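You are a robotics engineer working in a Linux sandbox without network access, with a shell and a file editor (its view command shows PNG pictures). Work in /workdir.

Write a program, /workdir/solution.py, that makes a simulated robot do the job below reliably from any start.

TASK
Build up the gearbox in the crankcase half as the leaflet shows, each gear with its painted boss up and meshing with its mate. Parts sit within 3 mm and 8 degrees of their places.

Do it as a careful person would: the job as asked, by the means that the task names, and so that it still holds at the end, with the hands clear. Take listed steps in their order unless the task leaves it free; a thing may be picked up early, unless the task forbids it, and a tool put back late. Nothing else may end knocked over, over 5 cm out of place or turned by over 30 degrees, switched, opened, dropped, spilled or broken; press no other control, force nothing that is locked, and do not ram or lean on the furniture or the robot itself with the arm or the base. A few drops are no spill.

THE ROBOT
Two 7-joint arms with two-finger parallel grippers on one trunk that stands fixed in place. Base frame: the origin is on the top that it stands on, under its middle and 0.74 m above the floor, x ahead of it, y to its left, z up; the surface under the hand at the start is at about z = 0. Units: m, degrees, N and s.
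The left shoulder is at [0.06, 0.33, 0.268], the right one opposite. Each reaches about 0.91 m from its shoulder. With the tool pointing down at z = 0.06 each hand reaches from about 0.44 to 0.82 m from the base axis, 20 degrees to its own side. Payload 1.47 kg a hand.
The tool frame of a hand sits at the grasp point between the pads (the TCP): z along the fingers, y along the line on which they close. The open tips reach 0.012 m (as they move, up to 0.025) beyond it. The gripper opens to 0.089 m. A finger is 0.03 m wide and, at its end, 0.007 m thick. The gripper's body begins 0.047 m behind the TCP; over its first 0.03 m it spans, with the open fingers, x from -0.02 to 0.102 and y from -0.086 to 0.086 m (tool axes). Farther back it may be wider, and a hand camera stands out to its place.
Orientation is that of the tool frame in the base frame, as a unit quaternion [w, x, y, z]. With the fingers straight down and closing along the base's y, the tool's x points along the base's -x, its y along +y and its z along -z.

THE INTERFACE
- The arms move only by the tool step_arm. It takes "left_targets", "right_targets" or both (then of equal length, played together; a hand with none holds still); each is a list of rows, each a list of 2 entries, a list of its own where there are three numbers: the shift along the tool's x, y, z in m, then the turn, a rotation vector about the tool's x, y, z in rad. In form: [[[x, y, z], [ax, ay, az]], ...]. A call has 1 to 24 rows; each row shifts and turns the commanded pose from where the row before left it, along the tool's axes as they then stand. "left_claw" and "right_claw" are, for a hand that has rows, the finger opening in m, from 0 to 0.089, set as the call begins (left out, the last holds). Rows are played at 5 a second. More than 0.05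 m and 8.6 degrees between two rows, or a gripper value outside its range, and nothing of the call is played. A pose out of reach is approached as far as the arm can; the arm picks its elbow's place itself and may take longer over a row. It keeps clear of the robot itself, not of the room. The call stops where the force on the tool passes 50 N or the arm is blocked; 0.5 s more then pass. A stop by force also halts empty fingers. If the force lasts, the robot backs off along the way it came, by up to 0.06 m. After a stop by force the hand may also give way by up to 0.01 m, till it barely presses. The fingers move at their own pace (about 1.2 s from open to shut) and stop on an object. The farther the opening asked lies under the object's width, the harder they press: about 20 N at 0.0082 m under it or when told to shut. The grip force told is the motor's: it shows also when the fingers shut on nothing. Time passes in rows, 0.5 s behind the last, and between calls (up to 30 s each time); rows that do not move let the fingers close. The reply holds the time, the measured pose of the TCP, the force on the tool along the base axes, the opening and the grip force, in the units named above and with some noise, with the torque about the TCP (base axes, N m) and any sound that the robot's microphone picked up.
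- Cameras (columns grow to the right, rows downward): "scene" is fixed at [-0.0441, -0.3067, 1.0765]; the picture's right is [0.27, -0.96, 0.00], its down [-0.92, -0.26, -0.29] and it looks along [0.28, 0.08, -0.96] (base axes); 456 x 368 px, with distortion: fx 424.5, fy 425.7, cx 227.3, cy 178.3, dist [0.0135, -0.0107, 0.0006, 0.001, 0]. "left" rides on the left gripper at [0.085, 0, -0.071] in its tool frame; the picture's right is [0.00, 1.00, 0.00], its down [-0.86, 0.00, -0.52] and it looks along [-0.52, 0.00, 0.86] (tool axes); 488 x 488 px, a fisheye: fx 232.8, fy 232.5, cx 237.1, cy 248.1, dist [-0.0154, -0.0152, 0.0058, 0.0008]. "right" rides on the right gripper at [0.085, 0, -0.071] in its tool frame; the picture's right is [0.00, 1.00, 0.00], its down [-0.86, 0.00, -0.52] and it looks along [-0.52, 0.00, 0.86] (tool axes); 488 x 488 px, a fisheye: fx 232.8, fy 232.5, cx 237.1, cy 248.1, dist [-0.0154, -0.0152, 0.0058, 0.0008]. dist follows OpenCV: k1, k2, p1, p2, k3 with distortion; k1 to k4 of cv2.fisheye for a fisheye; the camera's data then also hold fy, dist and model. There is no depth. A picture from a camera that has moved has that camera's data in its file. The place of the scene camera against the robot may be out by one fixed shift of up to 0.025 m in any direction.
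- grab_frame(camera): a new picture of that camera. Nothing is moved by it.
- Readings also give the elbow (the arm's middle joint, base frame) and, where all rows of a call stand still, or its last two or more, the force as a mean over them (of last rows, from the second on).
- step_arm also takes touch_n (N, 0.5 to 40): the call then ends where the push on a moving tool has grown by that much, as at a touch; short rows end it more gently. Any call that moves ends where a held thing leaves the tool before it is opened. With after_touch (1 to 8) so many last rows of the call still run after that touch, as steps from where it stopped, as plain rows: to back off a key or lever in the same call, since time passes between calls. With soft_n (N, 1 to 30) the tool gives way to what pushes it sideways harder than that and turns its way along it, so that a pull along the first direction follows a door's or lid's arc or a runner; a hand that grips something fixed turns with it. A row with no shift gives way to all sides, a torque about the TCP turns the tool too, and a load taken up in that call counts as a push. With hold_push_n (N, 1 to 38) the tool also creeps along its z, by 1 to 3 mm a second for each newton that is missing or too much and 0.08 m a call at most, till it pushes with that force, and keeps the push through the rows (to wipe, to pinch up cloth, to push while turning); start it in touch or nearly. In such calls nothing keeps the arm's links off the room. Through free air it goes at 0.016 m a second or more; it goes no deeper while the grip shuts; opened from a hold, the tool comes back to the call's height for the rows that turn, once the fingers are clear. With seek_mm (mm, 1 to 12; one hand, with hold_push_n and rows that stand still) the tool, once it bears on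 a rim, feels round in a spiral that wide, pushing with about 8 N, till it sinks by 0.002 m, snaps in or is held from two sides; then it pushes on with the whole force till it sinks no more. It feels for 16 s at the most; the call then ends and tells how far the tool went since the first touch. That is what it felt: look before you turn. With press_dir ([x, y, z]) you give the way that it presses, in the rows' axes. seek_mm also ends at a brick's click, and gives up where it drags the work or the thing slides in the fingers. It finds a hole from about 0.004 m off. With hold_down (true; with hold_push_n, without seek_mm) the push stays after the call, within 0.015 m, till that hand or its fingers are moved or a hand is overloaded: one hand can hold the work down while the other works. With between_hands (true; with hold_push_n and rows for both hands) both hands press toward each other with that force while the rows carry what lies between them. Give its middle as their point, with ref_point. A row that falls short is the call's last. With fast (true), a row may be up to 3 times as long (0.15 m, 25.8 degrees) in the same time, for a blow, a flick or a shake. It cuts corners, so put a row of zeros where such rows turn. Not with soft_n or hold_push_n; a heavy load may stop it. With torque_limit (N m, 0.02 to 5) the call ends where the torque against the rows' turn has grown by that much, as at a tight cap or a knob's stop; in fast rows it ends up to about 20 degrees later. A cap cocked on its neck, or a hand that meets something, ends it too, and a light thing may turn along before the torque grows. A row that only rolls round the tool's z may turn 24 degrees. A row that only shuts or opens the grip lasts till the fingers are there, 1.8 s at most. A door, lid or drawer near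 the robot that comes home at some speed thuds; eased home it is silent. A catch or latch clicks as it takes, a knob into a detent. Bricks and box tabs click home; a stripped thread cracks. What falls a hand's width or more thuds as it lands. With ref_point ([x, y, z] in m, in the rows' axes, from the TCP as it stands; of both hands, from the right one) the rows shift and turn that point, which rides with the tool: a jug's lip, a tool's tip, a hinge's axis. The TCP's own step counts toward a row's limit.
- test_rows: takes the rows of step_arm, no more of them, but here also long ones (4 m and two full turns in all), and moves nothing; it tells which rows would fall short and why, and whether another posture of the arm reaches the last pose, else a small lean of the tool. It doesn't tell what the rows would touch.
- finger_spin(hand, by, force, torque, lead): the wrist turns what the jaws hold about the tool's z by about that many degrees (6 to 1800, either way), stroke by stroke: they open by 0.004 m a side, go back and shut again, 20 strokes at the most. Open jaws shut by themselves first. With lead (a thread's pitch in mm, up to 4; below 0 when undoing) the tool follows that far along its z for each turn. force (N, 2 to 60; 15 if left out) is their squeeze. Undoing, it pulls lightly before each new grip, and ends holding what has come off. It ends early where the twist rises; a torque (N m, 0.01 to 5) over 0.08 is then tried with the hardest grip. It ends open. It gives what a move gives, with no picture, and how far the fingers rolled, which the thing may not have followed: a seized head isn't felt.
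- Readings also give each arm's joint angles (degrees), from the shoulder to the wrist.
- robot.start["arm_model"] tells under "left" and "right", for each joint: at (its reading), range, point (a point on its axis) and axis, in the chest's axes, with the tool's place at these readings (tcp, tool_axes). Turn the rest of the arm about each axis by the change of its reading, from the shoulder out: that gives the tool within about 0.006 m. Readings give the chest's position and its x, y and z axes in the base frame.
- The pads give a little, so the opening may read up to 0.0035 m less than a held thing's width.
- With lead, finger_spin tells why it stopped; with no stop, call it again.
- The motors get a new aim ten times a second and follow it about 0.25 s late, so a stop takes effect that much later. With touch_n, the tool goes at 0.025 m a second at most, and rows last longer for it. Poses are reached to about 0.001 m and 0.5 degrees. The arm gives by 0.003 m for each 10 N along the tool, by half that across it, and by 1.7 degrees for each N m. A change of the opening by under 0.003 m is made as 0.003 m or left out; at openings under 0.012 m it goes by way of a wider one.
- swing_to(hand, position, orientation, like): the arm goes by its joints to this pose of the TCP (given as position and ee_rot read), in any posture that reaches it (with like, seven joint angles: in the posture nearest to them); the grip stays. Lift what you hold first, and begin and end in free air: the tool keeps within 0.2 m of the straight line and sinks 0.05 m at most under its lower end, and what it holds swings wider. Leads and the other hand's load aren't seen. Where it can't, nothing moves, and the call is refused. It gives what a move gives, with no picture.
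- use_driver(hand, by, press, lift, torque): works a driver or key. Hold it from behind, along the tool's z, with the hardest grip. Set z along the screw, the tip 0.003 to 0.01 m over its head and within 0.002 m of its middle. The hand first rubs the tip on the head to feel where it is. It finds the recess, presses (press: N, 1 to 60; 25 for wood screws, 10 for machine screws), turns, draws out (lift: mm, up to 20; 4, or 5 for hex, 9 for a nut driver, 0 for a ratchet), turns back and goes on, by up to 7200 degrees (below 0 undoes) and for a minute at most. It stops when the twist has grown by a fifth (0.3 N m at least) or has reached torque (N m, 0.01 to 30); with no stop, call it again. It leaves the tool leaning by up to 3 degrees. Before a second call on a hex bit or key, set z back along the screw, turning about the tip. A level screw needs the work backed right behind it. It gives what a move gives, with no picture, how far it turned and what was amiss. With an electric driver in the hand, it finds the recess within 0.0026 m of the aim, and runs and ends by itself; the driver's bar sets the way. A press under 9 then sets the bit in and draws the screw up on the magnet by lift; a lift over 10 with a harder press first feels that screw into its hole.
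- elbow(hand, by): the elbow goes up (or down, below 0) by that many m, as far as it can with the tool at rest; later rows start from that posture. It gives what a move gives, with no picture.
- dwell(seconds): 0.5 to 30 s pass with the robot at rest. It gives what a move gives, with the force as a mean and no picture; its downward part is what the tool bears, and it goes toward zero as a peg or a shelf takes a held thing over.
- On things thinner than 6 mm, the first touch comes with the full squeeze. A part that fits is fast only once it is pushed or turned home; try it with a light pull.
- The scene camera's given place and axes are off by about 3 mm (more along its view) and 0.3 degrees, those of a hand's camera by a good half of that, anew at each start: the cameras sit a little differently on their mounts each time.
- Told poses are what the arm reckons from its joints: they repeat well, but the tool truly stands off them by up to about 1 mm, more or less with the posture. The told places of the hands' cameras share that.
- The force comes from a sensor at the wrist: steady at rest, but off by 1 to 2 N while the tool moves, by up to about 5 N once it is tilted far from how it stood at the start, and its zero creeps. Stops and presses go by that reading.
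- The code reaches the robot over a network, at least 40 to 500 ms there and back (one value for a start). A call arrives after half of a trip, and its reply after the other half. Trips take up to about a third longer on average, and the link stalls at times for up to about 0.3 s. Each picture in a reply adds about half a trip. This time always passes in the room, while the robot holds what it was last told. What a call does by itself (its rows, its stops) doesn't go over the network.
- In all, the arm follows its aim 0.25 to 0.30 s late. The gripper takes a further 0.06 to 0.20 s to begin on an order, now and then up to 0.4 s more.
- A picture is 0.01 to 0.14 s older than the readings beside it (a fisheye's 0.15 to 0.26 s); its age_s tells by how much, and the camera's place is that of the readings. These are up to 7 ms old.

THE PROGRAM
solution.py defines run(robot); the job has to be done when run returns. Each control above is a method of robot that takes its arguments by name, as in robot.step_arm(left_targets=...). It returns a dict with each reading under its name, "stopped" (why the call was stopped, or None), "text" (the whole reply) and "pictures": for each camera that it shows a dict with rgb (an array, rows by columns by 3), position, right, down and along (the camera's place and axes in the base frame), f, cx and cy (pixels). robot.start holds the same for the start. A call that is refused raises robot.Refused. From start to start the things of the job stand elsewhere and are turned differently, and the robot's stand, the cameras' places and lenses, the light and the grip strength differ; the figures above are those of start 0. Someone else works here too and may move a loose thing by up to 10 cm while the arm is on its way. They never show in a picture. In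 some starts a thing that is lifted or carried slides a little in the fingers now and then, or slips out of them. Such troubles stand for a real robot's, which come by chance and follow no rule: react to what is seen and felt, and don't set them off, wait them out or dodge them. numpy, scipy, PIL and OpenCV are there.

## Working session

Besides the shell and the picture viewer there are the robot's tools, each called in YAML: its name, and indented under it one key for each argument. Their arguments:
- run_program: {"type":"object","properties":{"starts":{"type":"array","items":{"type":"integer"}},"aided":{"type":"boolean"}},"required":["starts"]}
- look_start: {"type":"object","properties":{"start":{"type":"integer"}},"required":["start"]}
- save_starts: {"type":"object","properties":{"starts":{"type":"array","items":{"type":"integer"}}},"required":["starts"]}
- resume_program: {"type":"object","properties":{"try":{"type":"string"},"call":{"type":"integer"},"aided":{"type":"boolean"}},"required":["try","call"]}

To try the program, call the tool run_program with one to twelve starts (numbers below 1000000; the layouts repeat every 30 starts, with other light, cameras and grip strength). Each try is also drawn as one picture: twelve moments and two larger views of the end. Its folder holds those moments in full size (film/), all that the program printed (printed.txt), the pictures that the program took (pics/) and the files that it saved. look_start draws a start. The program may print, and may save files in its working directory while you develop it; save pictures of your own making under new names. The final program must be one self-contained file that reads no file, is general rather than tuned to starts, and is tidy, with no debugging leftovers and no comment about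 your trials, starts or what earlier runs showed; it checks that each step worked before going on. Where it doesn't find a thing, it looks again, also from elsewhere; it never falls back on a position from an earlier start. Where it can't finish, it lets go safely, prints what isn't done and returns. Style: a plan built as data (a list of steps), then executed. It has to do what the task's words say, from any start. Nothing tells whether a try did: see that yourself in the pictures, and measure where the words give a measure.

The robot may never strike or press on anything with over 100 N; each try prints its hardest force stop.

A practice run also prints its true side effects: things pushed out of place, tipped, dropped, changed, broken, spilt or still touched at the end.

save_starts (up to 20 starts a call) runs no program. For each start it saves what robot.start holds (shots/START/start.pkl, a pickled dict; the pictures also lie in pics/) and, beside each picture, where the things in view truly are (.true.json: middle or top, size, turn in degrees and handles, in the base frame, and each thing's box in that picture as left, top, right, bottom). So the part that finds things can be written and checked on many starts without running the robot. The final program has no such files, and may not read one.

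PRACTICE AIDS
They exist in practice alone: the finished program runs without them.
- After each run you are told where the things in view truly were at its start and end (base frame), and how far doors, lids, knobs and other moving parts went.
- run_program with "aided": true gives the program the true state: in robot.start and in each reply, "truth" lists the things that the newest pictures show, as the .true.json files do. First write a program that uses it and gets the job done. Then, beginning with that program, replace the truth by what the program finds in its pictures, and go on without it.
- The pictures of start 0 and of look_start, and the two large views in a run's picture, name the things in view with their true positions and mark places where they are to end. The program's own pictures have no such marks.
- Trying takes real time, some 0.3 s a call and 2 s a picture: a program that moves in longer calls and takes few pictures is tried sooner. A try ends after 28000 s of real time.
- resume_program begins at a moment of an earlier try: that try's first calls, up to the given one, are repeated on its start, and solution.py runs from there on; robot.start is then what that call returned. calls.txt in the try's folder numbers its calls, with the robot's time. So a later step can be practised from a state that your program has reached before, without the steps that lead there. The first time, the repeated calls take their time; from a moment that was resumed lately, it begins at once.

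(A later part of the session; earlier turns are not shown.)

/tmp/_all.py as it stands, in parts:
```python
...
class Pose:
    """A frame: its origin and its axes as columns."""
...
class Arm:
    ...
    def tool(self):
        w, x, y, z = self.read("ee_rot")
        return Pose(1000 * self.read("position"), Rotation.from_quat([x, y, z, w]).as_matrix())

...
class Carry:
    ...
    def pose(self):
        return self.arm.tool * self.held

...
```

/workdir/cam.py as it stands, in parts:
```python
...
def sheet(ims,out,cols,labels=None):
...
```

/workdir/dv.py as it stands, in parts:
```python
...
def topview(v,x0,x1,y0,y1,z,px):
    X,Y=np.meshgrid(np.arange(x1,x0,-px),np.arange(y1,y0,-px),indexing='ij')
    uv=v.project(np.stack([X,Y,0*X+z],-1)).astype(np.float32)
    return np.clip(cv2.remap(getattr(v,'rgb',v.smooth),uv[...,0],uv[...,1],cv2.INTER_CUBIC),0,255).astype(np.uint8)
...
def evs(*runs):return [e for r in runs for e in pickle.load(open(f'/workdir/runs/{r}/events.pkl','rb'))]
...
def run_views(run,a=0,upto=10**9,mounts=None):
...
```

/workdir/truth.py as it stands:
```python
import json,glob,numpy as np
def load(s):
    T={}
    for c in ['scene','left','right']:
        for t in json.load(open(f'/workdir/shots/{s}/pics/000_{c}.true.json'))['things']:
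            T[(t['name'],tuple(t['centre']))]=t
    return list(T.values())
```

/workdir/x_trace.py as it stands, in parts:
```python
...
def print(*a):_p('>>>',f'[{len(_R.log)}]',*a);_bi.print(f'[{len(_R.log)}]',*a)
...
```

```bash
cd /workdir && cat src/32_room.py src/34_sight.py src/35_find.py
```

```text
# ---------------------------------------------------------------- what stands in the way

MARGIN = 10.0
LEAFLET_SLANT, LEAFLET_TOP, CLUTTER_TOP = 61.5, 275, 90


class Solid:
    """A thing in the room: its frame, the box round it in that frame, and a finer distance if it has one.

    The plain ones are those of the background's tint.
    """

    def __init__(self, pose, low, high, distance=None, plain=False):
        self.pose, self.plain = pose, plain
        self.distance = distance or (lambda points: box_distance(points, low, high))
        corners = pose(corners_of(low, high))
        self.low, self.high = corners.min(0), corners.max(0)

    def gaps(self, points, margin=MARGIN):
        """How far each set of points stays from it, up to a margin. The points are sets by points by 3."""
        near = np.ones(points.shape[:2], bool)
        for k in range(3):
            near &= (points[..., k] > self.low[k] - margin) & (points[..., k] < self.high[k] + margin)
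        gaps = np.full(len(points), margin, float)
        np.minimum.at(gaps, np.nonzero(near)[0], self.distance(self.pose.local(points[near])))
        return gaps


def prism(flat_distance, top):
    """The distance from an upright body, given the one from its ground plan."""
    return lambda points: box_distance(np.stack([flat_distance(points), points[:, 2]], 1), vec(-999, 0), vec(0, top))


def post(at, radius, top):
    return Solid(Pose(at * (1, 1, 0)), vec(-radius, -radius, 0), vec(radius, radius, top),
                 prism(lambda points: norm(points[:, :2]) - radius, top))


def fixed_solids(case):
    """The bench, the board with its racks, and the case's floor, wall and bosses."""
    solids = [Solid(Pose(np.zeros(3)), vec(-2000, -2000, -500), vec(2000, 2000, 0), plain=True)]
    solids += [Solid(case, vec(x0, y0, 0), vec(x1, y1, top), plain=True) for x0, x1, y0, y1, top in WOODEN_BLOCKS]
    solids += [Solid(case, vec(x0, y0, 0), vec(x1, y1, top)) for x0, x1, y0, y1, top in CASE_BLOCKS]
    solids += [post(case(at), radius, at[2]) for at, radius in CASE_POSTS]
    return solids + [Solid(case, vec(-90, -140, 0), vec(105, 135, RIM_TOP), tub_distance)]


def robot_solids(shoulders):
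    """The trunk with its foot and its bracket, and each arm's column with its flange."""
    origin = np.zeros(3)
    return ([post(origin, 22, 1100), post(origin, 51, 85), Solid(Pose(origin), vec(-130, -29, 0), vec(68, 29, 105))]
            + [post(at, *size) for at in shoulders for size in ((68, 15), (56, 330))])


def hand_solid(tool, opening):
    boxes = np.array([*hand_boxes(opening), WRIST_BOX])
    return Solid(tool, boxes[:, 0].min(0), boxes[:, 1].max(0),
                 lambda points: box_distance(points[:, None], boxes[:, 0], boxes[:, 1]).min(1))


def large_thing(case, footprint):
    """What stands on a footprint: behind the case the leaflet, which leans back; elsewhere a bin or the like."""
    points = case.local(footprint)[:, :2]
    rows = np.round(points[:, 1] / 10)
    if points[:, 0].min() > 100 and np.ptp(points[:, 1]) > 300:
        front = np.array([min(points[rows == row], key=lambda point: point[0]) for row in np.unique(rows)[3:-3]])
        skew, foot = np.polyfit(front[:, 1], front[:, 0], 1)
        frame = case * Pose(vec(foot - 2, 0, 0), turn(UP, -np.degrees(np.arctan(skew))))
        across = frame.local(footprint)
        across = across[across[:, 0] < 40, 1]
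        low, high = vec(0, across.min() - 3, 0), vec(300, across.max() + 3, LEAFLET_TOP)
        face = turn(NORTH, -LEAFLET_SLANT) @ UP
        return Solid(frame, low, high, lambda local: np.maximum(box_distance(local, low, high), local @ face))
    outline = cv2.boxPoints(cv2.minAreaRect(points.astype(np.float32))).astype(float)[::-1]
    return Solid(case, np.append(outline.min(0) - 12, 0), np.append(outline.max(0) + 12, CLUTTER_TOP),
                 prism(lambda local: outline_distance(local, outline) - np.minimum(local[:, 2] / 5, 12), CLUTTER_TOP))


def gaps_to(solids, points, margin=MARGIN):
    """How far each set of points stays from each of the solids that are near: sets by solids."""
    flat = points.reshape(-1, 3)
    low, high = flat.min(0, initial=np.inf) - margin, flat.max(0, initial=-np.inf) + margin
    near = [solid for solid in solids if (solid.low < high).all() and (solid.high > low).all()]
    return np.stack([np.full(len(points), margin)] + [solid.gaps(points, margin) for solid in near], 1)


def gaps_along(solids, points, poses, margin=MARGIN):
    return gaps_to(solids, np.array([pose(points) for pose in poses], np.float32), margin)


def meets(solids, points, directions, length=150):
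    """Which rays run into a solid."""
    rays = points[:, None] + np.arange(2, length, 3.5)[:, None] * unit(directions)[:, None]
    return gaps_to(solids, rays, 0).min(1) < -0.5


def crowding(gaps):
    """A cost that grows as the gaps close, and rules a pose out where one of them is all but shut."""
    return np.where(gaps.min(-1) < 0.7, np.inf, (3 * (1 - gaps / MARGIN) ** 3).sum(-1))


# ---------------------------------------------------------------- matching a part with pictures

CHANCE = np.random.default_rng(1)
UNTOLD = 0.6


def spaced(chosen, count):
    """At most so many of the chosen, evenly spread, as indices."""
    indices = np.flatnonzero(chosen)
    return indices[np.linspace(0, len(indices) - 1, min(count, len(indices))).astype(int)]


class Sight:
    """What a view would show of a part that stands about at a pose, among the solids in the room."""

    def __init__(self, shape, pose, view, solids):
        self.shape, self.view = shape, view
        self.toward = view.pose.at - pose.along(shape.height / 2)
        frame = self.facing(pose)
        row = (shape.directions @ (self.toward @ frame.axes)).argmax()

        def shown(points):
            return view.shows(view.project(frame(points))) & ~meets(solids, frame(points), view.pose.at - frame(points))

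        def on_background(points):
            return ~meets([solid for solid in solids if not solid.plain], frame(points), frame(points) - view.pose.at)

        edges = shape.edges.only(shape.edge_seen[row])
        self.edges = edges.only(shown(edges.points))
        self.share = len(self.edges.points) / len(edges.points)
        skin, halo = spaced(shape.skin_seen[row], 60), spaced(shape.halo_seen[row], 40)
        skin, halo = skin[shown(shape.skin[skin])], halo[shown(shape.halo[halo])]
        self.spots = np.concatenate([shape.skin[skin], shape.halo[halo]])
        self.tints = np.concatenate([shape.skin_tint[skin], np.full(len(halo), BACKGROUND)])
        self.shares = np.repeat([0.35 / max(len(skin), 10), 0.2 / max(len(halo), 10)], [len(skin), len(halo)])
        self.shares *= on_background(self.spots) | ~np.isin(self.tints, (GREY, BACKGROUND))
        if shape.teeth:
            face = shape.rough[int(self.toward @ pose.axis > 0)]
            angles = np.arange(4 * shape.teeth) * 90 / shape.teeth
            self.pitch_circle = (shape.radius - MODULE) * heading(angles) + face * UP
            self.teeth_shown = shown(self.pitch_circle)

    def facing(self, pose):
        return Pose(pose.at, self.shape.facing(pose.axes, self.toward))

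    def rate(self, at, axes, broad=False):
        """How well each of some poses explains the picture, up to 1: by its edges, its tints and its teeth."""
        view, turned = self.view, self.shape.facing(axes, self.toward).transpose(0, 2, 1)

        def pixels(points):
            return view.project(at[:, None] + points @ turned)

        edges = self.edges.only(spaced(np.ones(len(self.edges.points)), 80))
        on_edge = pixels(edges.points)
        run = pixels(edges.points + edges.tangents) - on_edge
        (x, y), lengths = np.moveaxis(unit(run), -1, 0), norm(run[0])
        grain = sample(view.broad_grain if broad else view.grain, on_edge)
        mark = (grain[..., 0] * (y * y - x * x) - grain[..., 1] * 2 * x * y) @ lengths / max(lengths.sum(), 12)
        mark = 0.6 * np.minimum(mark, 0.3 + 0.5 * mark)
        support = (view.tints[view.cells(pixels(self.spots))] * TINT_SUPPORT[self.tints]).sum(-1)
        mark += 0.5 * UNTOLD + (support - UNTOLD) @ self.shares
        if self.shape.teeth:
            shades = sample(view.smooth, pixels(self.pitch_circle))
            ripple = (shades - np.roll(shades, 2, 1)) * self.teeth_shown[:, None]
            ripple /= norm(ripple)[..., None] + 3
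            beat = np.einsum("pkc,k->pc", ripple, 1j ** np.arange(len(self.pitch_circle)))
            mark += 0.5 * (norm(abs(beat)) - 0.25 * self.teeth_shown.sum()) / max(self.teeth_shown.sum(), 60)
        return mark


def sights_of(shape, pose, views, solids, count=5):
    """The part as the nearest views would show it."""
    middle = pose.along(shape.height / 2)
    showing = [view for view in views if view.shows(view.project(middle)) and norm(view.pose.at - middle) < 480]
    showing.sort(key=lambda view: norm(view.pose.at - middle))
    return [Sight(shape, pose, view, solids) for view in showing[:count]]


def rate(sights, poses, broad=False):
    at, axes = np.array([pose.at for pose in poses]), np.array([pose.axes for pose in poses])
    mark = np.average([sight.rate(at, axes, broad) for sight in sights], 0,
                      [(sight.share + 0.01) / norm(sight.toward) for sight in sights])
    return 0.3 + (mark - 0.3) * min(1, max(sight.share for sight in sights) / 0.6)


def jostle(sights, pose, spread, rounds, crowd=60):
    """Improves a pose by trying many near it, round after round. Also gives its rating."""
    spread = np.array(spread, float)
    for _ in range(rounds):
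        middle = pose.along(sights[0].shape.height / 2)
        steps = CHANCE.normal(size=(crowd, 6)) * spread
        steps[0] = 0
        poses = [pose.turned(rotation, middle).shifted(step[:3]) for rotation, step in zip(turn(steps[:, 3:]), steps)]
        best = steps[np.argsort(-rate(sights, poses, spread[0] > 1.8))[:crowd // 10]]
        pose = pose.turned(turn(best[:, 3:].mean(0)), middle).shifted(best[:, :3].mean(0))
        spread = 0.5 * spread + 0.4 * best.std(0)
    return pose, rate(sights, [pose])[0]


def fit_pose(sights, pose, spread, reaches=(3, 2, 1.5, 1.5), axes=np.eye(3)):
    """Fits a part's edges to the pictures, within a spread of shifts and turns. Also gives the share that agree."""
    springs = np.kron(np.eye(2), axes) / spread
    stiffness, strain = springs @ springs.T, np.zeros(6)
    for reach in reaches:
        middle, rows = pose.along(sights[0].shape.height / 2), []
        for sight in sights:
            edges = sight.edges.placed(sight.facing(pose))
            offset, slope, clearness = seek_edges(sight.view, edges, reach)
            rows.append((rigid_slopes(slope, edges.points, middle), offset, clearness))
        slopes, offsets, weights = map(np.concatenate, zip(*rows))
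        step = robust_step(slopes, offsets, weights, reach, stiffness, strain)
        strain += step
        pose = pose.turned(turn(step[3:]), middle).shifted(step[:3])
    return pose, np.sum(weights * (abs(offsets) < 0.6)) / max(len(weights), 20)


# ---------------------------------------------------------------- finding parts

VOXEL = 4.0
LEVELS = (0, 12, 20)
FOUND = 0.46


class Hull:
    """A box of the room in voxels: how surely each one is filled, with which paint, and how surely it is empty."""

    def __init__(self, views, low, high):
        self.low = low
        self.grid = np.stack(np.meshgrid(*(np.arange(a, b, VOXEL) for a, b in zip(low, high)), indexing="ij"), -1)
        counts = np.zeros(self.grid.shape[:3], np.float32)
        sums = np.zeros(counts.shape + (BACKGROUND + 1,), np.float32)
        for view in views:
            near = np.nonzero(norm(self.grid[:, :, 0] - view.pose.at) < 470)
            cells = view.cells(view.project(self.grid[near]))
            sums[near] += view.tints[cells] * view.free[cells][..., None]
            counts[near] += view.free[cells]
        shares = np.moveaxis(sums / np.maximum(counts, 2)[..., None], -1, 0)
        filled = shares[:BACKGROUND].sum(0) ** 2
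        self.evidence = np.array([filled, *(filled ** 0.3 * shares[1:BACKGROUND] ** 0.7), 1 - filled])

    def footprints(self):
        """Where large things stand."""
        filled = (self.evidence[GREY, :, :, 0] > 0.6).astype(np.uint8)
        labels, count = ndimage.label(cv2.morphologyEx(filled, cv2.MORPH_OPEN, np.ones((9, 9), np.uint8)))
        return [self.grid[labels == label, 0] for label in range(1, count + 1) if np.sum(labels == label) > 400]

    def leave_out(self, solids, margin):
        cells = np.argwhere(self.evidence[GREY] > 0.03)
        inside = gaps_to(solids, self.grid[tuple(cells.T)][:, None], margin).min(1) < margin
        self.evidence[(slice(BACKGROUND), *cells[inside].T)] = 0

    def match(self, shape, axes, level):
        """For a part that rests on a level in one attitude: how well it matches at each place, and its foot's height.

        The upper side counts for more, since low down bare steel mirrors the board.
        """
        foot = level - shape.lowest(axes)
        core = shape.core @ axes.T
        weights = 0.3 + (core[:, 2] - core[:, 2].min()) / np.ptp(core[:, 2])
        surround = shape.surround @ axes.T
        surround = surround[surround[:, 2] > core[:, 2].mean() - 3][:40]
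        painted = spaced(shape.skin_tint != GREY, 30)
        groups = [(core, GREY, weights / weights.sum()), (surround, BACKGROUND, 0.7 / len(surround)),
                  (shape.skin[painted] @ axes.T, shape.skin_tint[painted], 0.5 / max(len(painted), 1))]
        _, rows, columns, layers = self.evidence.shape
        total = np.zeros((rows, columns), np.float32)
        for points, channels, weights in groups:
            cells = np.round((points + (foot - self.low[2]) * UP) / VOXEL).astype(int)
            for i, j, k, channel, weight in np.broadcast(*cells.T, channels, weights):
                layer = self.evidence[channel, max(i, 0):rows + min(i, 0), max(j, 0):columns + min(j, 0),
                                      min(max(k, 0), layers - 1)]
                total[max(-i, 0):rows - max(i, 0), max(-j, 0):columns - max(j, 0)] += np.float32(weight) * layer
        return total, foot

    def guesses(self, shape, attitudes, count):
        """The distinct poses in which a part matches best."""
        found, distinct = [], []
        for axes, level in itertools.product(attitudes, LEVELS):
            total, foot = self.match(shape, axes, level)
            peaks = np.argwhere((total >= cv2.dilate(total, np.ones((5, 5), np.uint8))) & (total > 0.65))
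            for i, j in peaks[np.argsort(-total[tuple(peaks.T)])[:count]]:
                found.append((total[i, j], Pose(vec(*self.grid[i, j, 0, :2], foot), axes)))
        for _, pose in sorted(found, key=lambda guess: -guess[0]):
            if len(distinct) < count and not any(
                    norm(pose.along(shape.height / 2) - other.along(shape.height / 2)) < 10
                    and between(pose.axis, other.axis) < 35 for other in distinct):
                distinct.append(pose)
        return distinct


def tipped(slant, count):
    return [turn(heading(side), slant) for side in np.arange(count) * 360 / count]


def attitudes(shape):
    """The ways in which a part may rest: upright, lying, leaning."""
    if not shape.round:
        return [[turn(UP, side) @ turn(EAST, slant) for side in range(0, end, 15)]
                for slant, end in ((0, 180), (90, 360), (60, 360))]
    if shape.height > 2 * shape.radius + 5:
        return [[np.eye(3)], tipped(90, 36) + tipped(180, 1),
                [axes for slant in (20, 35, 48, 60, 72, 82, 105, 130) for axes in tipped(slant, 24)]]
    return [[np.eye(3)], tipped(28, 8) + tipped(180, 1), tipped(55, 8) + tipped(90, 12) + tipped(150, 8)]


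def is_vacant(shape, pose, parts):
    """Whether a part at a pose would fill none of the same room as the known ones."""
    return all(np.mean(other.shape.distance(other.pose.local(pose(shape.skin))) < 0.5) < 0.08
               and np.mean(shape.distance(pose.local(other.pose(other.shape.skin))) < 0.5) < 0.08
               for other in parts if other.pose)


def buried(shape, pose, solids):
    """Whether a part at a pose would be deep inside something tall, such as the leaflet."""
    tall = [solid for solid in solids if solid.high[2] > RIM_TOP + 5]
    return np.mean(gaps_to(tall, pose(shape.skin)[:, None]).min(1) < -8) > 0.3


def play_of(shape):
    """The shifts and turns by which a rough pose may be out."""
    tilt = min(12, 250 / max(shape.height, 2 * shape.radius))
    return vec(2, 2, 2, tilt, tilt, tilt)


def rested(shape, pose, solids, level=None):
    """The nearest pose in which a part stands or lies flat on the bench, the board or the rail."""
    standing = abs(pose.axis[2]) > 0.7
    axis = unit(pose.axis * ((0, 0, 1) if standing else (1, 1, 0)))
    pose = pose.turned(swing(pose.axis, axis), pose.along(shape.height / 2))
    if not shape.round:
        pose = pose.turned(swing(pose.axes[:, 0], unit(pose.axes[:, 0] * (1, 1, 0))), pose.along(shape.height / 2))
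    low = pose.at[2] + shape.lowest(pose.axes)
    probes = np.array([[vec(*pose.along(shape.height / 2)[:2], level - 2)] for level in LEVELS])
    borne = gaps_to([solid for solid in solids if solid.plain], probes).min(1) < 0
    levels = [level for level, held in zip(LEVELS, borne) if held][int(borne[1]):]
    return pose.shifted(((level or min(levels, key=lambda level: abs(level - low))) - low) * UP)


def polished(shape, pose, views, solids, spread):
    sights = sights_of(shape, pose, views, solids)
    if not sights:
        return pose, 0.0
    pose, _ = jostle(sights, pose, spread, 4)
    fitted, _ = fit_pose(sights, pose, 2 * spread + 0.01)
    scores = rate(sights, [pose, fitted])
    return (fitted if scores[1] > scores[0] - 0.03 else pose), scores.max()


def refined(shape, pose, views, solids):
    """The pose near a rough one that the pictures bear out best, resting flat if they allow it, and its score."""
    flat, flat_score = polished(shape, rested(shape, pose, solids), views, solids, play_of(shape) * (1, 1, 0, 0, 0, 1))
    apart = between(flat.axis, pose.axis) > 10 or norm(flat.at - pose.at) > 7
    free, free_score = polished(shape, pose if apart else flat, views, solids, play_of(shape))
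    if flat_score > free_score - 0.04 or abs(free.axis[2]) > 0.99 and norm(free.at - flat.at) < 3:
        return flat, max(flat_score, free_score - 0.04)
    return free, free_score - 0.04


def end_for_end(shape, pose):
    """The pose turned over, with the part's bulk kept where it is."""
    return pose.turned(turn(pose.axes[:, 1], 180), pose.along(shape.bulk))


def either_way(shape, pose, views, solids):
    """A rough pose refined, or else the same end for end; in doubt a part stands the right way up."""
    ways = [pose] if shape.reversible else [pose, end_for_end(shape, pose)]
    return max((refined(shape, way, views, solids) for way in ways), key=lambda found: found[1] + 0.03 * found[0].axis[2])


def candidates(shape, guesses, views, solids, known, count):
    """The few of some rough poses that the pictures bear out best, refined and scored."""
    tried = []
    for pose in guesses:
        sights = sights_of(shape, pose, views, solids)
        if len(sights) > 1:
            tried.append(jostle(sights, pose, play_of(shape) * (1 if pose.axis[2] == 1 else 2), 4, 50))
    tried = [trial for trial in tried if not buried(shape, trial[0], solids) and is_vacant(shape, trial[0], known)]
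    tried.sort(key=lambda trial: -trial[1])
    return [refined(shape, pose, views, solids) for pose, _ in tried[:count]]


@dataclass(eq=False)
class Part:
    """One of the gearbox' parts. While it is not known where it is, it has no pose, but leads: spots to look at."""
    shape: Shape
    pose: Pose = None
    score: float = 0.0
    leads: list = field(default_factory=list)
    seated: bool = False
    mishaps: Counter = field(default_factory=Counter)

    def lose(self, near):
        self.pose, self.score, self.leads = None, 0.0, [near]

    @property
    def middle(self):
        return self.pose.along(self.shape.height / 2)

    @property
    def solid(self):
        return Solid(self.pose, self.shape.low, self.shape.high, self.shape.distance)


def locate(parts, hull, views, room, berths):
    """Finds the parts that have no pose, trying their berths in the board's holders along with the hull's guesses.

    The striking ones come first, as a piece of one can pass for a plain part. Gives the doubtful finds, the best first.
    """
    stages = [[part for part in parts if part.shape not in (MAIN_SHAFT, LAY_SHAFT, WASHER, DOWEL)],
              [part for part in parts if part.shape in (MAIN_SHAFT, LAY_SHAFT)],
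              [part for part in parts if part.shape in (WASHER, DOWEL)]]
    passes = [(0, 5, 0.62), (1, 12, 0.6), (2, 16, 0.56), (0, 16, 0.54), (2, 80, FOUND), (0, 16, FOUND)]
    offers = []
    for stage, (way, tries, bar) in itertools.product(stages, passes):
        known = [part for part in parts if part.pose]
        missing = [part for part in stage if not part.pose]
        if not missing:
            continue
        hull.leave_out([part.solid for part in known], 4)
        solids = room + [part.solid for part in known]
        for shape, count in Counter(part.shape for part in missing).items():
            guesses = hull.guesses(shape, attitudes(shape)[way], tries * count + 2)
            guesses += [pose for owner, pose in berths if owner is shape and not way]
            found = candidates(shape, guesses, views, solids, known, count + way + 1)
            offers += [(score, shape, pose) for pose, score in found]
        offers.sort(key=lambda offer: -offer[0])
        for score, shape, pose in offers:
            takers = [part for part in missing if part.shape is shape and not part.pose]
            if takers and score > bar and is_vacant(shape, pose, parts):
                takers[0].pose, takers[0].score = pose, score
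    TRACE("offers", offers)
    return [(shape, pose.along(shape.height / 2)) for _, shape, pose in offers if is_vacant(shape, pose, parts)]
```

```bash
cd /workdir && cat dv.py t_plan.py
```

```text
"dev helpers on top of the production sources"
import glob,pickle,sys,json,time
import numpy as np
np.set_printoptions(precision=2,suppress=True,linewidth=200)
_src=''.join(open(f).read()+'\n' for f in sorted(glob.glob('/workdir/src/*.py')))
open('/tmp/_all.py','w').write(_src)
LAST={}
def TRACE(tag,*a):LAST[tag]=a
exec(compile(_src,'/tmp/_all.py','exec'))
from cam import sheet
import truth as _t
def survey_data(s):
    f=sorted(glob.glob(f'/workdir/runs/01[0-3]_start{s}/survey.pkl'))[-1]
    d=pickle.load(open(f,'rb'));V=[]
    for e in d['log']:
        v=View(e['pic'],Pose(*e['tool']),e['gap']);v.rgb=np.float32(e['pic']['rgb']);v.side=e['side'];v.tag=e['tag'];v.truth=e['truth'];V.append(v)
    return V,d['case']
def topview(v,x0,x1,y0,y1,z,px):
    X,Y=np.meshgrid(np.arange(x1,x0,-px),np.arange(y1,y0,-px),indexing='ij')
    uv=v.project(np.stack([X,Y,0*X+z],-1)).astype(np.float32)
    return np.clip(cv2.remap(getattr(v,'rgb',v.smooth),uv[...,0],uv[...,1],cv2.INTER_CUBIC),0,255).astype(np.uint8)
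_cal=pickle.load(open('/workdir/cal.pkl','rb'))
def survey(s):
    V,c=survey_data(s);out=[v.mounted(_cal[s][v.side][2]) for v in V]
    wb={side:white_of(Pose(c.astype(float)),[v for v in out if v.side==side and v.tag<3]) for side in('left','right')}
    for v in out:v.rgb=v.rgb/np.float32(wb[v.side]);v.smooth=v.smooth/np.float32(wb[v.side])
    return out,Pose(c.astype(float))
def truths(V):
    T={}
    for v in V:
        tt=v.truth['things'] if isinstance(v.truth,dict) else v.truth
        for t in tt: T[t['name'],tuple(t['centre'])]=t
    return list(T.values())
def crop(v,at,half,size=240,up=None):
    "virtual pinhole view toward a point"
    d=unit(at-v.pose.at);r=unit(np.cross(d,UP if up is None else up));dn=np.cross(d,r)
    a=np.linspace(-half,half,size);P=at+a[None,:,None]*r+a[:,None,None]*dn
    uv=v.project(P).astype(np.float32)
    im=np.clip(cv2.remap(getattr(v,'rgb',v.smooth),uv[...,0],uv[...,1],cv2.INTER_CUBIC),0,255).astype(np.uint8)
    def to(Q):
        q=Q-v.pose.at;q=v.pose.at+q*(norm(at-v.pose.at)/(q@d))[:,None]-at
        return np.stack([q@r,q@dn],1)/half*(size-1)/2+(size-1)/2
    return im,to
def dots(im,uv,col=(255,0,0)):
    for p in uv:
        if abs(p).max()<5000: cv2.circle(im,(int(p[0]*16),int(p[1]*16)),10,col,-1,cv2.LINE_AA,4)
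    return im
def runsnaps(run):
    out=[]
    for f in sorted(glob.glob(f'/workdir/runs/{run}/snap*.pkl')):
        d=pickle.load(open(f,'rb'));out.append((f.split('/')[-1],d))
    return out
def old_views(run,mounts={'left':[2.01,-.21,.08,.251,-.041,-.156],'right':[-1.54,-.06,-.26,-.013,.203,-.066]}):
    out=[]
    for n,d in runsnaps(run):
        side=n.split('_')[2];st=d['state'];w,x,y,z=st[side+'_ee_rot']
        v=View(d['pic'],Pose(1000*np.array(st[side+'_position']),Rotation.from_quat([x,y,z,w]).as_matrix()),1000*st[side+'_finger_gap'])
        v=v.mounted(np.concatenate([mounts[side],(v.tool(CAMERA_IN_TOOL)-v.told.at)*[1,1,0]]));v.truth=d['truth'];v.side=side;out.append(v)
    return out
SH={'shaft bearing':BEARING,'main shaft':MAIN_SHAFT,'lay shaft':LAY_SHAFT,'thrust washer':WASHER,'shift drum':DRUM,'kick start spindle':SPINDLE,'oil strainer':STRAINER}
SH.update({s.name.replace(' ',' marked ',1):s.shape for s in PLAN if 'gear' in s.name})
def runlog_old(run):
    out=[]
    for e in pickle.load(open(f'/workdir/runs/{run}/log.pkl','rb')):
        v=View(e['pic'],Pose(*e['tool']),e['gap']).mounted(e['mount']);v.tag=e['tag'];v.side=e['side'];v.truth=e.get('truth');out.append(v)
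    return out
def true_pose(t):
    c=1000*np.array(t['centre'])
    return Pose(vec(c[0],c[1],1000*t['foot_top_z'][0]),turn(UP,t['yaw']))
def sideview(v,pose,h,half=20,px=.25):
    a=pose.axis;s=unit(np.cross(a,v.pose.at-pose.along(h/2)))
    Z,S=np.meshgrid(np.arange(-8,h+8,px),np.arange(-half,half,px));P=pose.at+Z[...,None]*a+S[...,None]*s
    uv=v.project(P).astype(np.float32);im=np.clip(cv2.remap(getattr(v,'rgb',v.smooth),uv[...,0],uv[...,1],cv2.INTER_CUBIC)*1.4,0,255).astype(np.uint8)
    for z in range(0,int(h)+6,5):
        c=int((z+8)/px);cv2.line(im,(c,0),(c,6),(0,255,0))
        if z%10==0:cv2.putText(im,str(z),(c-6,18),0,.35,(0,255,0))
    for r in range(-15,16,5):cv2.line(im,(0,int((r+half)/px)),(6,int((r+half)/px)),(0,255,0))
    return im
def overlay(s,p,half,size=370,gain=1.4):
    im,to=crop(s.view,p.along(s.shape.height/2),half,size);im=np.clip(im*gain,0,255).astype(np.uint8);f=s.facing(p)
    dots(im,to(f(s.edges.points)),(0,255,0))
    mk=(s.view.tints[s.view.cells(s.view.project(f(s.spots)))]*TINT_SUPPORT[s.tints]).sum(-1)
    for q,m,t,w in zip(to(f(s.spots)),mk,s.tints,s.shares):
        if m<.5 and w:cv2.circle(im,tuple(q.astype(int).tolist()),3,(255,0,255) if t==5 else (255,0,0) if t==0 else (255,255,0),1)
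    cv2.putText(im,'%.2f %.2f'%(s.rate(p.at[None],p.axes[None])[0],s.share),(5,size-8),0,.6,(255,255,255));return im
NM={}
for _s in PLAN:NM[_s.shape]=_s.name.split("'s ")[-1].replace('far ','').replace('near ','')
BYNAME={n:s for s,n in NM.items()}
def ev_view(d):
    w,x,y,z=d['rot'];v=View(d['pic'],Pose(1000*np.array(d['pos']),Rotation.from_quat([x,y,z,w]).as_matrix()),1000*d['gap']).mounted(d['mount'],d['white'])
    v.rgb=np.float32(d['pic']['rgb'])[...,:3]/np.float32(d['white']);v.truth=d['truth'];v.side=d['side'];return v
def evs(*runs):return [e for r in runs for e in pickle.load(open(f'/workdir/runs/{r}/events.pkl','rb'))]
def ev_true(e,near):
    key=e['name'].split();c=[t for t in (e['views'][-1]['truth'] or []) if all(k in t['name'] for k in key)]
    return min(c,key=lambda t:norm(1000*vec(*t['centre'])-near)) if c else None
_LOGS={}
def runlog(run):
    if run not in _LOGS:_LOGS[run]=pickle.load(open(f'/workdir/runs/{run}/log.pkl','rb'))[:2]
    return _LOGS[run]
def run_views(run,a=0,upto=10**9,mounts=None):
    "the views of a run between two call numbers, with the final mounts"
    start,log=runlog(run);E=evs(run);M=mounts or E[-1]['mounts'];out=[];st=start
    for k,(n,kw,r) in enumerate(log[:upto]):
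        if n=='grab_frame':
            if k+1<a:continue
            s=kw['camera']
            v=ev_view(dict(pic=r['pictures'][s],truth=r.get('truth'),pos=st[s+'_position'],rot=st[s+'_ee_rot'],gap=st[s+'_finger_gap'],mount=M[s][0],white=M[s][1],side=s));v.k=k+1;out.append(v)
        elif 'left_position' in r:st=r
    return out
class FakeRobot:
    class Refused(Exception):pass
    def __init__(s,start):s.start=start
    def test_rows(s,**k):return {}
def ev_bench(run,e,large=False):
    b=Bench(FakeRobot(runlog(run)[0]));b.case=Pose(*e['case']);b.room=b.body+fixed_solids(b.case);b.make_way=lambda a:None
    b.parts=[Part(s.shape,p and Pose(*p),.7,seated=z) for s,(p,z) in zip(PLAN,e['parts'])]
    for a in b.arms:a.mount,a.white=e['mounts'][a.side]
    if large:
        k=[x for x in evs(run) if x['tag']=='locate'][0]['k'];H=b.hull(run_views(run,0,k));built=[x for x in b.room if not x.plain]
        b.room+=[large_thing(b.case,f) for f in H.footprints() if gaps_to(built,f.mean(0)[None,None]+5*UP).min()>5]
    return b
def calls(run,a,b):
    start,log=pickle.load(open(f'/workdir/runs/{run}/log.pkl','rb'))[:2]
    for k in range(a,b+1):
        n,kw,r=log[k-1];s=next((x for x in('left','right') if x+'_targets' in kw),None)
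        if isinstance(r,str):print(k,n,'REFUSED',r[:200])
        elif n!='step_arm':print(k,n,r.get('text','')[:260] if n=='test_rows' else '')
        else:
            rows=np.array(kw[s+'_targets']);w,x,y,z=r[s+'_ee_rot'];ax=Rotation.from_quat([x,y,z,w]).as_matrix();l,sd=lean_and_side(ax)
            print(k,s[0],len(rows),f"t{r['time_s']:.0f}",(1000*vec(*r[s+'_position'])).round(1),f'lean {norm(l):.0f} side {sd:.0f}','F',vec(*r[s+'_contact_force']),'M',vec(*r[s+'_moment']),f"gap {1000*r[s+'_finger_gap']:.1f}",'J',vec(*r[s+'_joint angles']).round().astype(int),{a:b for a,b in kw.items() if 'targets' not in a and 'dir' not in a} or '',(r['stopped'] or '')[:60],*[l[:200] for l in r["text"].split("\n") if "joints allow" not in l and not l.startswith(("left_","right_","time_s","chest","stopped"))])
from t_loc import *
LOC=pickle.load(open('loc.pkl','rb'))
def laid(s):
    import os
    f=f'/tmp/foot{s}.pkl'
    if not os.path.exists(f):
        b,V,H=bench(s);built=[x for x in b.body+fixed_solids(b.case) if not x.plain]
        pickle.dump((b.case.at,[x for x in H.footprints() if gaps_to(built,x.mean(0)[None,None]+5*UP).min()>5]),open(f,'wb'))
    at,fp=pickle.load(open(f,'rb'));b=Bench(Fake(s));b.case=c=Pose(at);b.room=b.body+fixed_solids(c)+[large_thing(c,x) for x in fp];b.make_way=lambda a:None
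    b.parts=[Part(SH[n],Pose(*p) if p else Pose(c.at+[121,174.3,17.2],swing(UP,unit(vec(.76,.05,.65))))) for n,p in LOC[s]];return b
def work(s):
    t0=time.time();b=laid(s);c=b.case
    F=Fitter(b);o=[];arms=''
    for st in PLAN:
        for k in range(4):
            home=st.handed_in(c);keep=b.loose(st.shape)
            try:cy=F.choose(st.shape,home)
            except Setback as e:o.append(f'FAIL {st.name}');p=keep[0];p.pose=st.home(c);p.seated=True;break
            arms+=cy.arm.side[0];seat=cy.target is home;g=cy.grip
            if not seat or cy.cost>6 or g.tilt:o.append(f"{st.name}{'' if seat else ' ASIDE '+NM[cy.part.shape]+str((cy.target.at-c.at).round()[:2])} {cy.arm.side[0]} {cy.cost:.1f} g{g.height},{g.tilt},{g.roll}")
            cy.part.pose=st.home(c) if seat else cy.target;cy.part.seated=seat
            if seat:break
        else:o.append('LOOP')
    return f'{s} {time.time()-t0:.0f}s {arms} '+'; '.join(o)
if __name__=='__main__':
    from multiprocessing import Pool
    for r in Pool(2).map(work,list(map(int,sys.argv[1:])) or range(30),1):print(r)
```

```bash
cd /workdir && export OMP_NUM_THREADS=1 OPENBLAS_NUM_THREADS=1 && cat > _a.py <<'E'
from dv import *
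run='022_start4'
V=run_views(run,0,60);E=evs(run);c=Pose(*E[-1]['case'])
ims=[]
for v in V:
    print(v.k,v.side,(v.tool.at-c.at).round(),(v.pose.at-c.at).round())
for v in [V[0],V[1],V[2],V[8],V[9],V[10]]:
    ims.append(np.clip(topview(v,c.at[0]-110,c.at[0]+120,c.at[1]-160,c.at[1]+160,46,.6)*1.2,0,255).astype(np.uint8))
sheet(ims,'a',3)
E
python _a.py
```

```text
3 left [-21.  -8. 190.] [-36. -92. 261.]
5 left [-21.  -9. 150.] [ 62. -23. 221.]
7 left [-20.  -9. 190.] [  8.  70. 261.]
9 left [-140.  131.  220.] [-60. 160. 292.]
11 left [-59. 300. 219.] [-74. 217. 291.]
13 left [ 61. 201. 220.] [ 60. 115. 291.]
16 left [ 76. 300. 221.] [160. 300. 292.]
18 left [ 20. 321. 220.] [ 21. 405. 291.]
22 right [-18. -30. 188.] [-33.  52. 257.]
24 right [-20. -30. 150.] [ 62. -15. 219.]
27 right [-19. -29. 190.] [  10. -107.  259.]
30 right [-112. -119.  220.] [ -29. -119.  289.]
32 right [ -43. -280.  220.] [ -59. -198.  289.]
35 right [  59. -290.  220.] [ 142. -290.  288.]
37 right [  -0. -310.  220.] [  -0. -392.  290.]
43 left [-153.   73.  174.] [-227.   30.  244.]
45 left [-152.   72.   70.] [-123.   -7.  141.]
52 left [ -0.   0. 115.] [ -1. -85. 186.]
```

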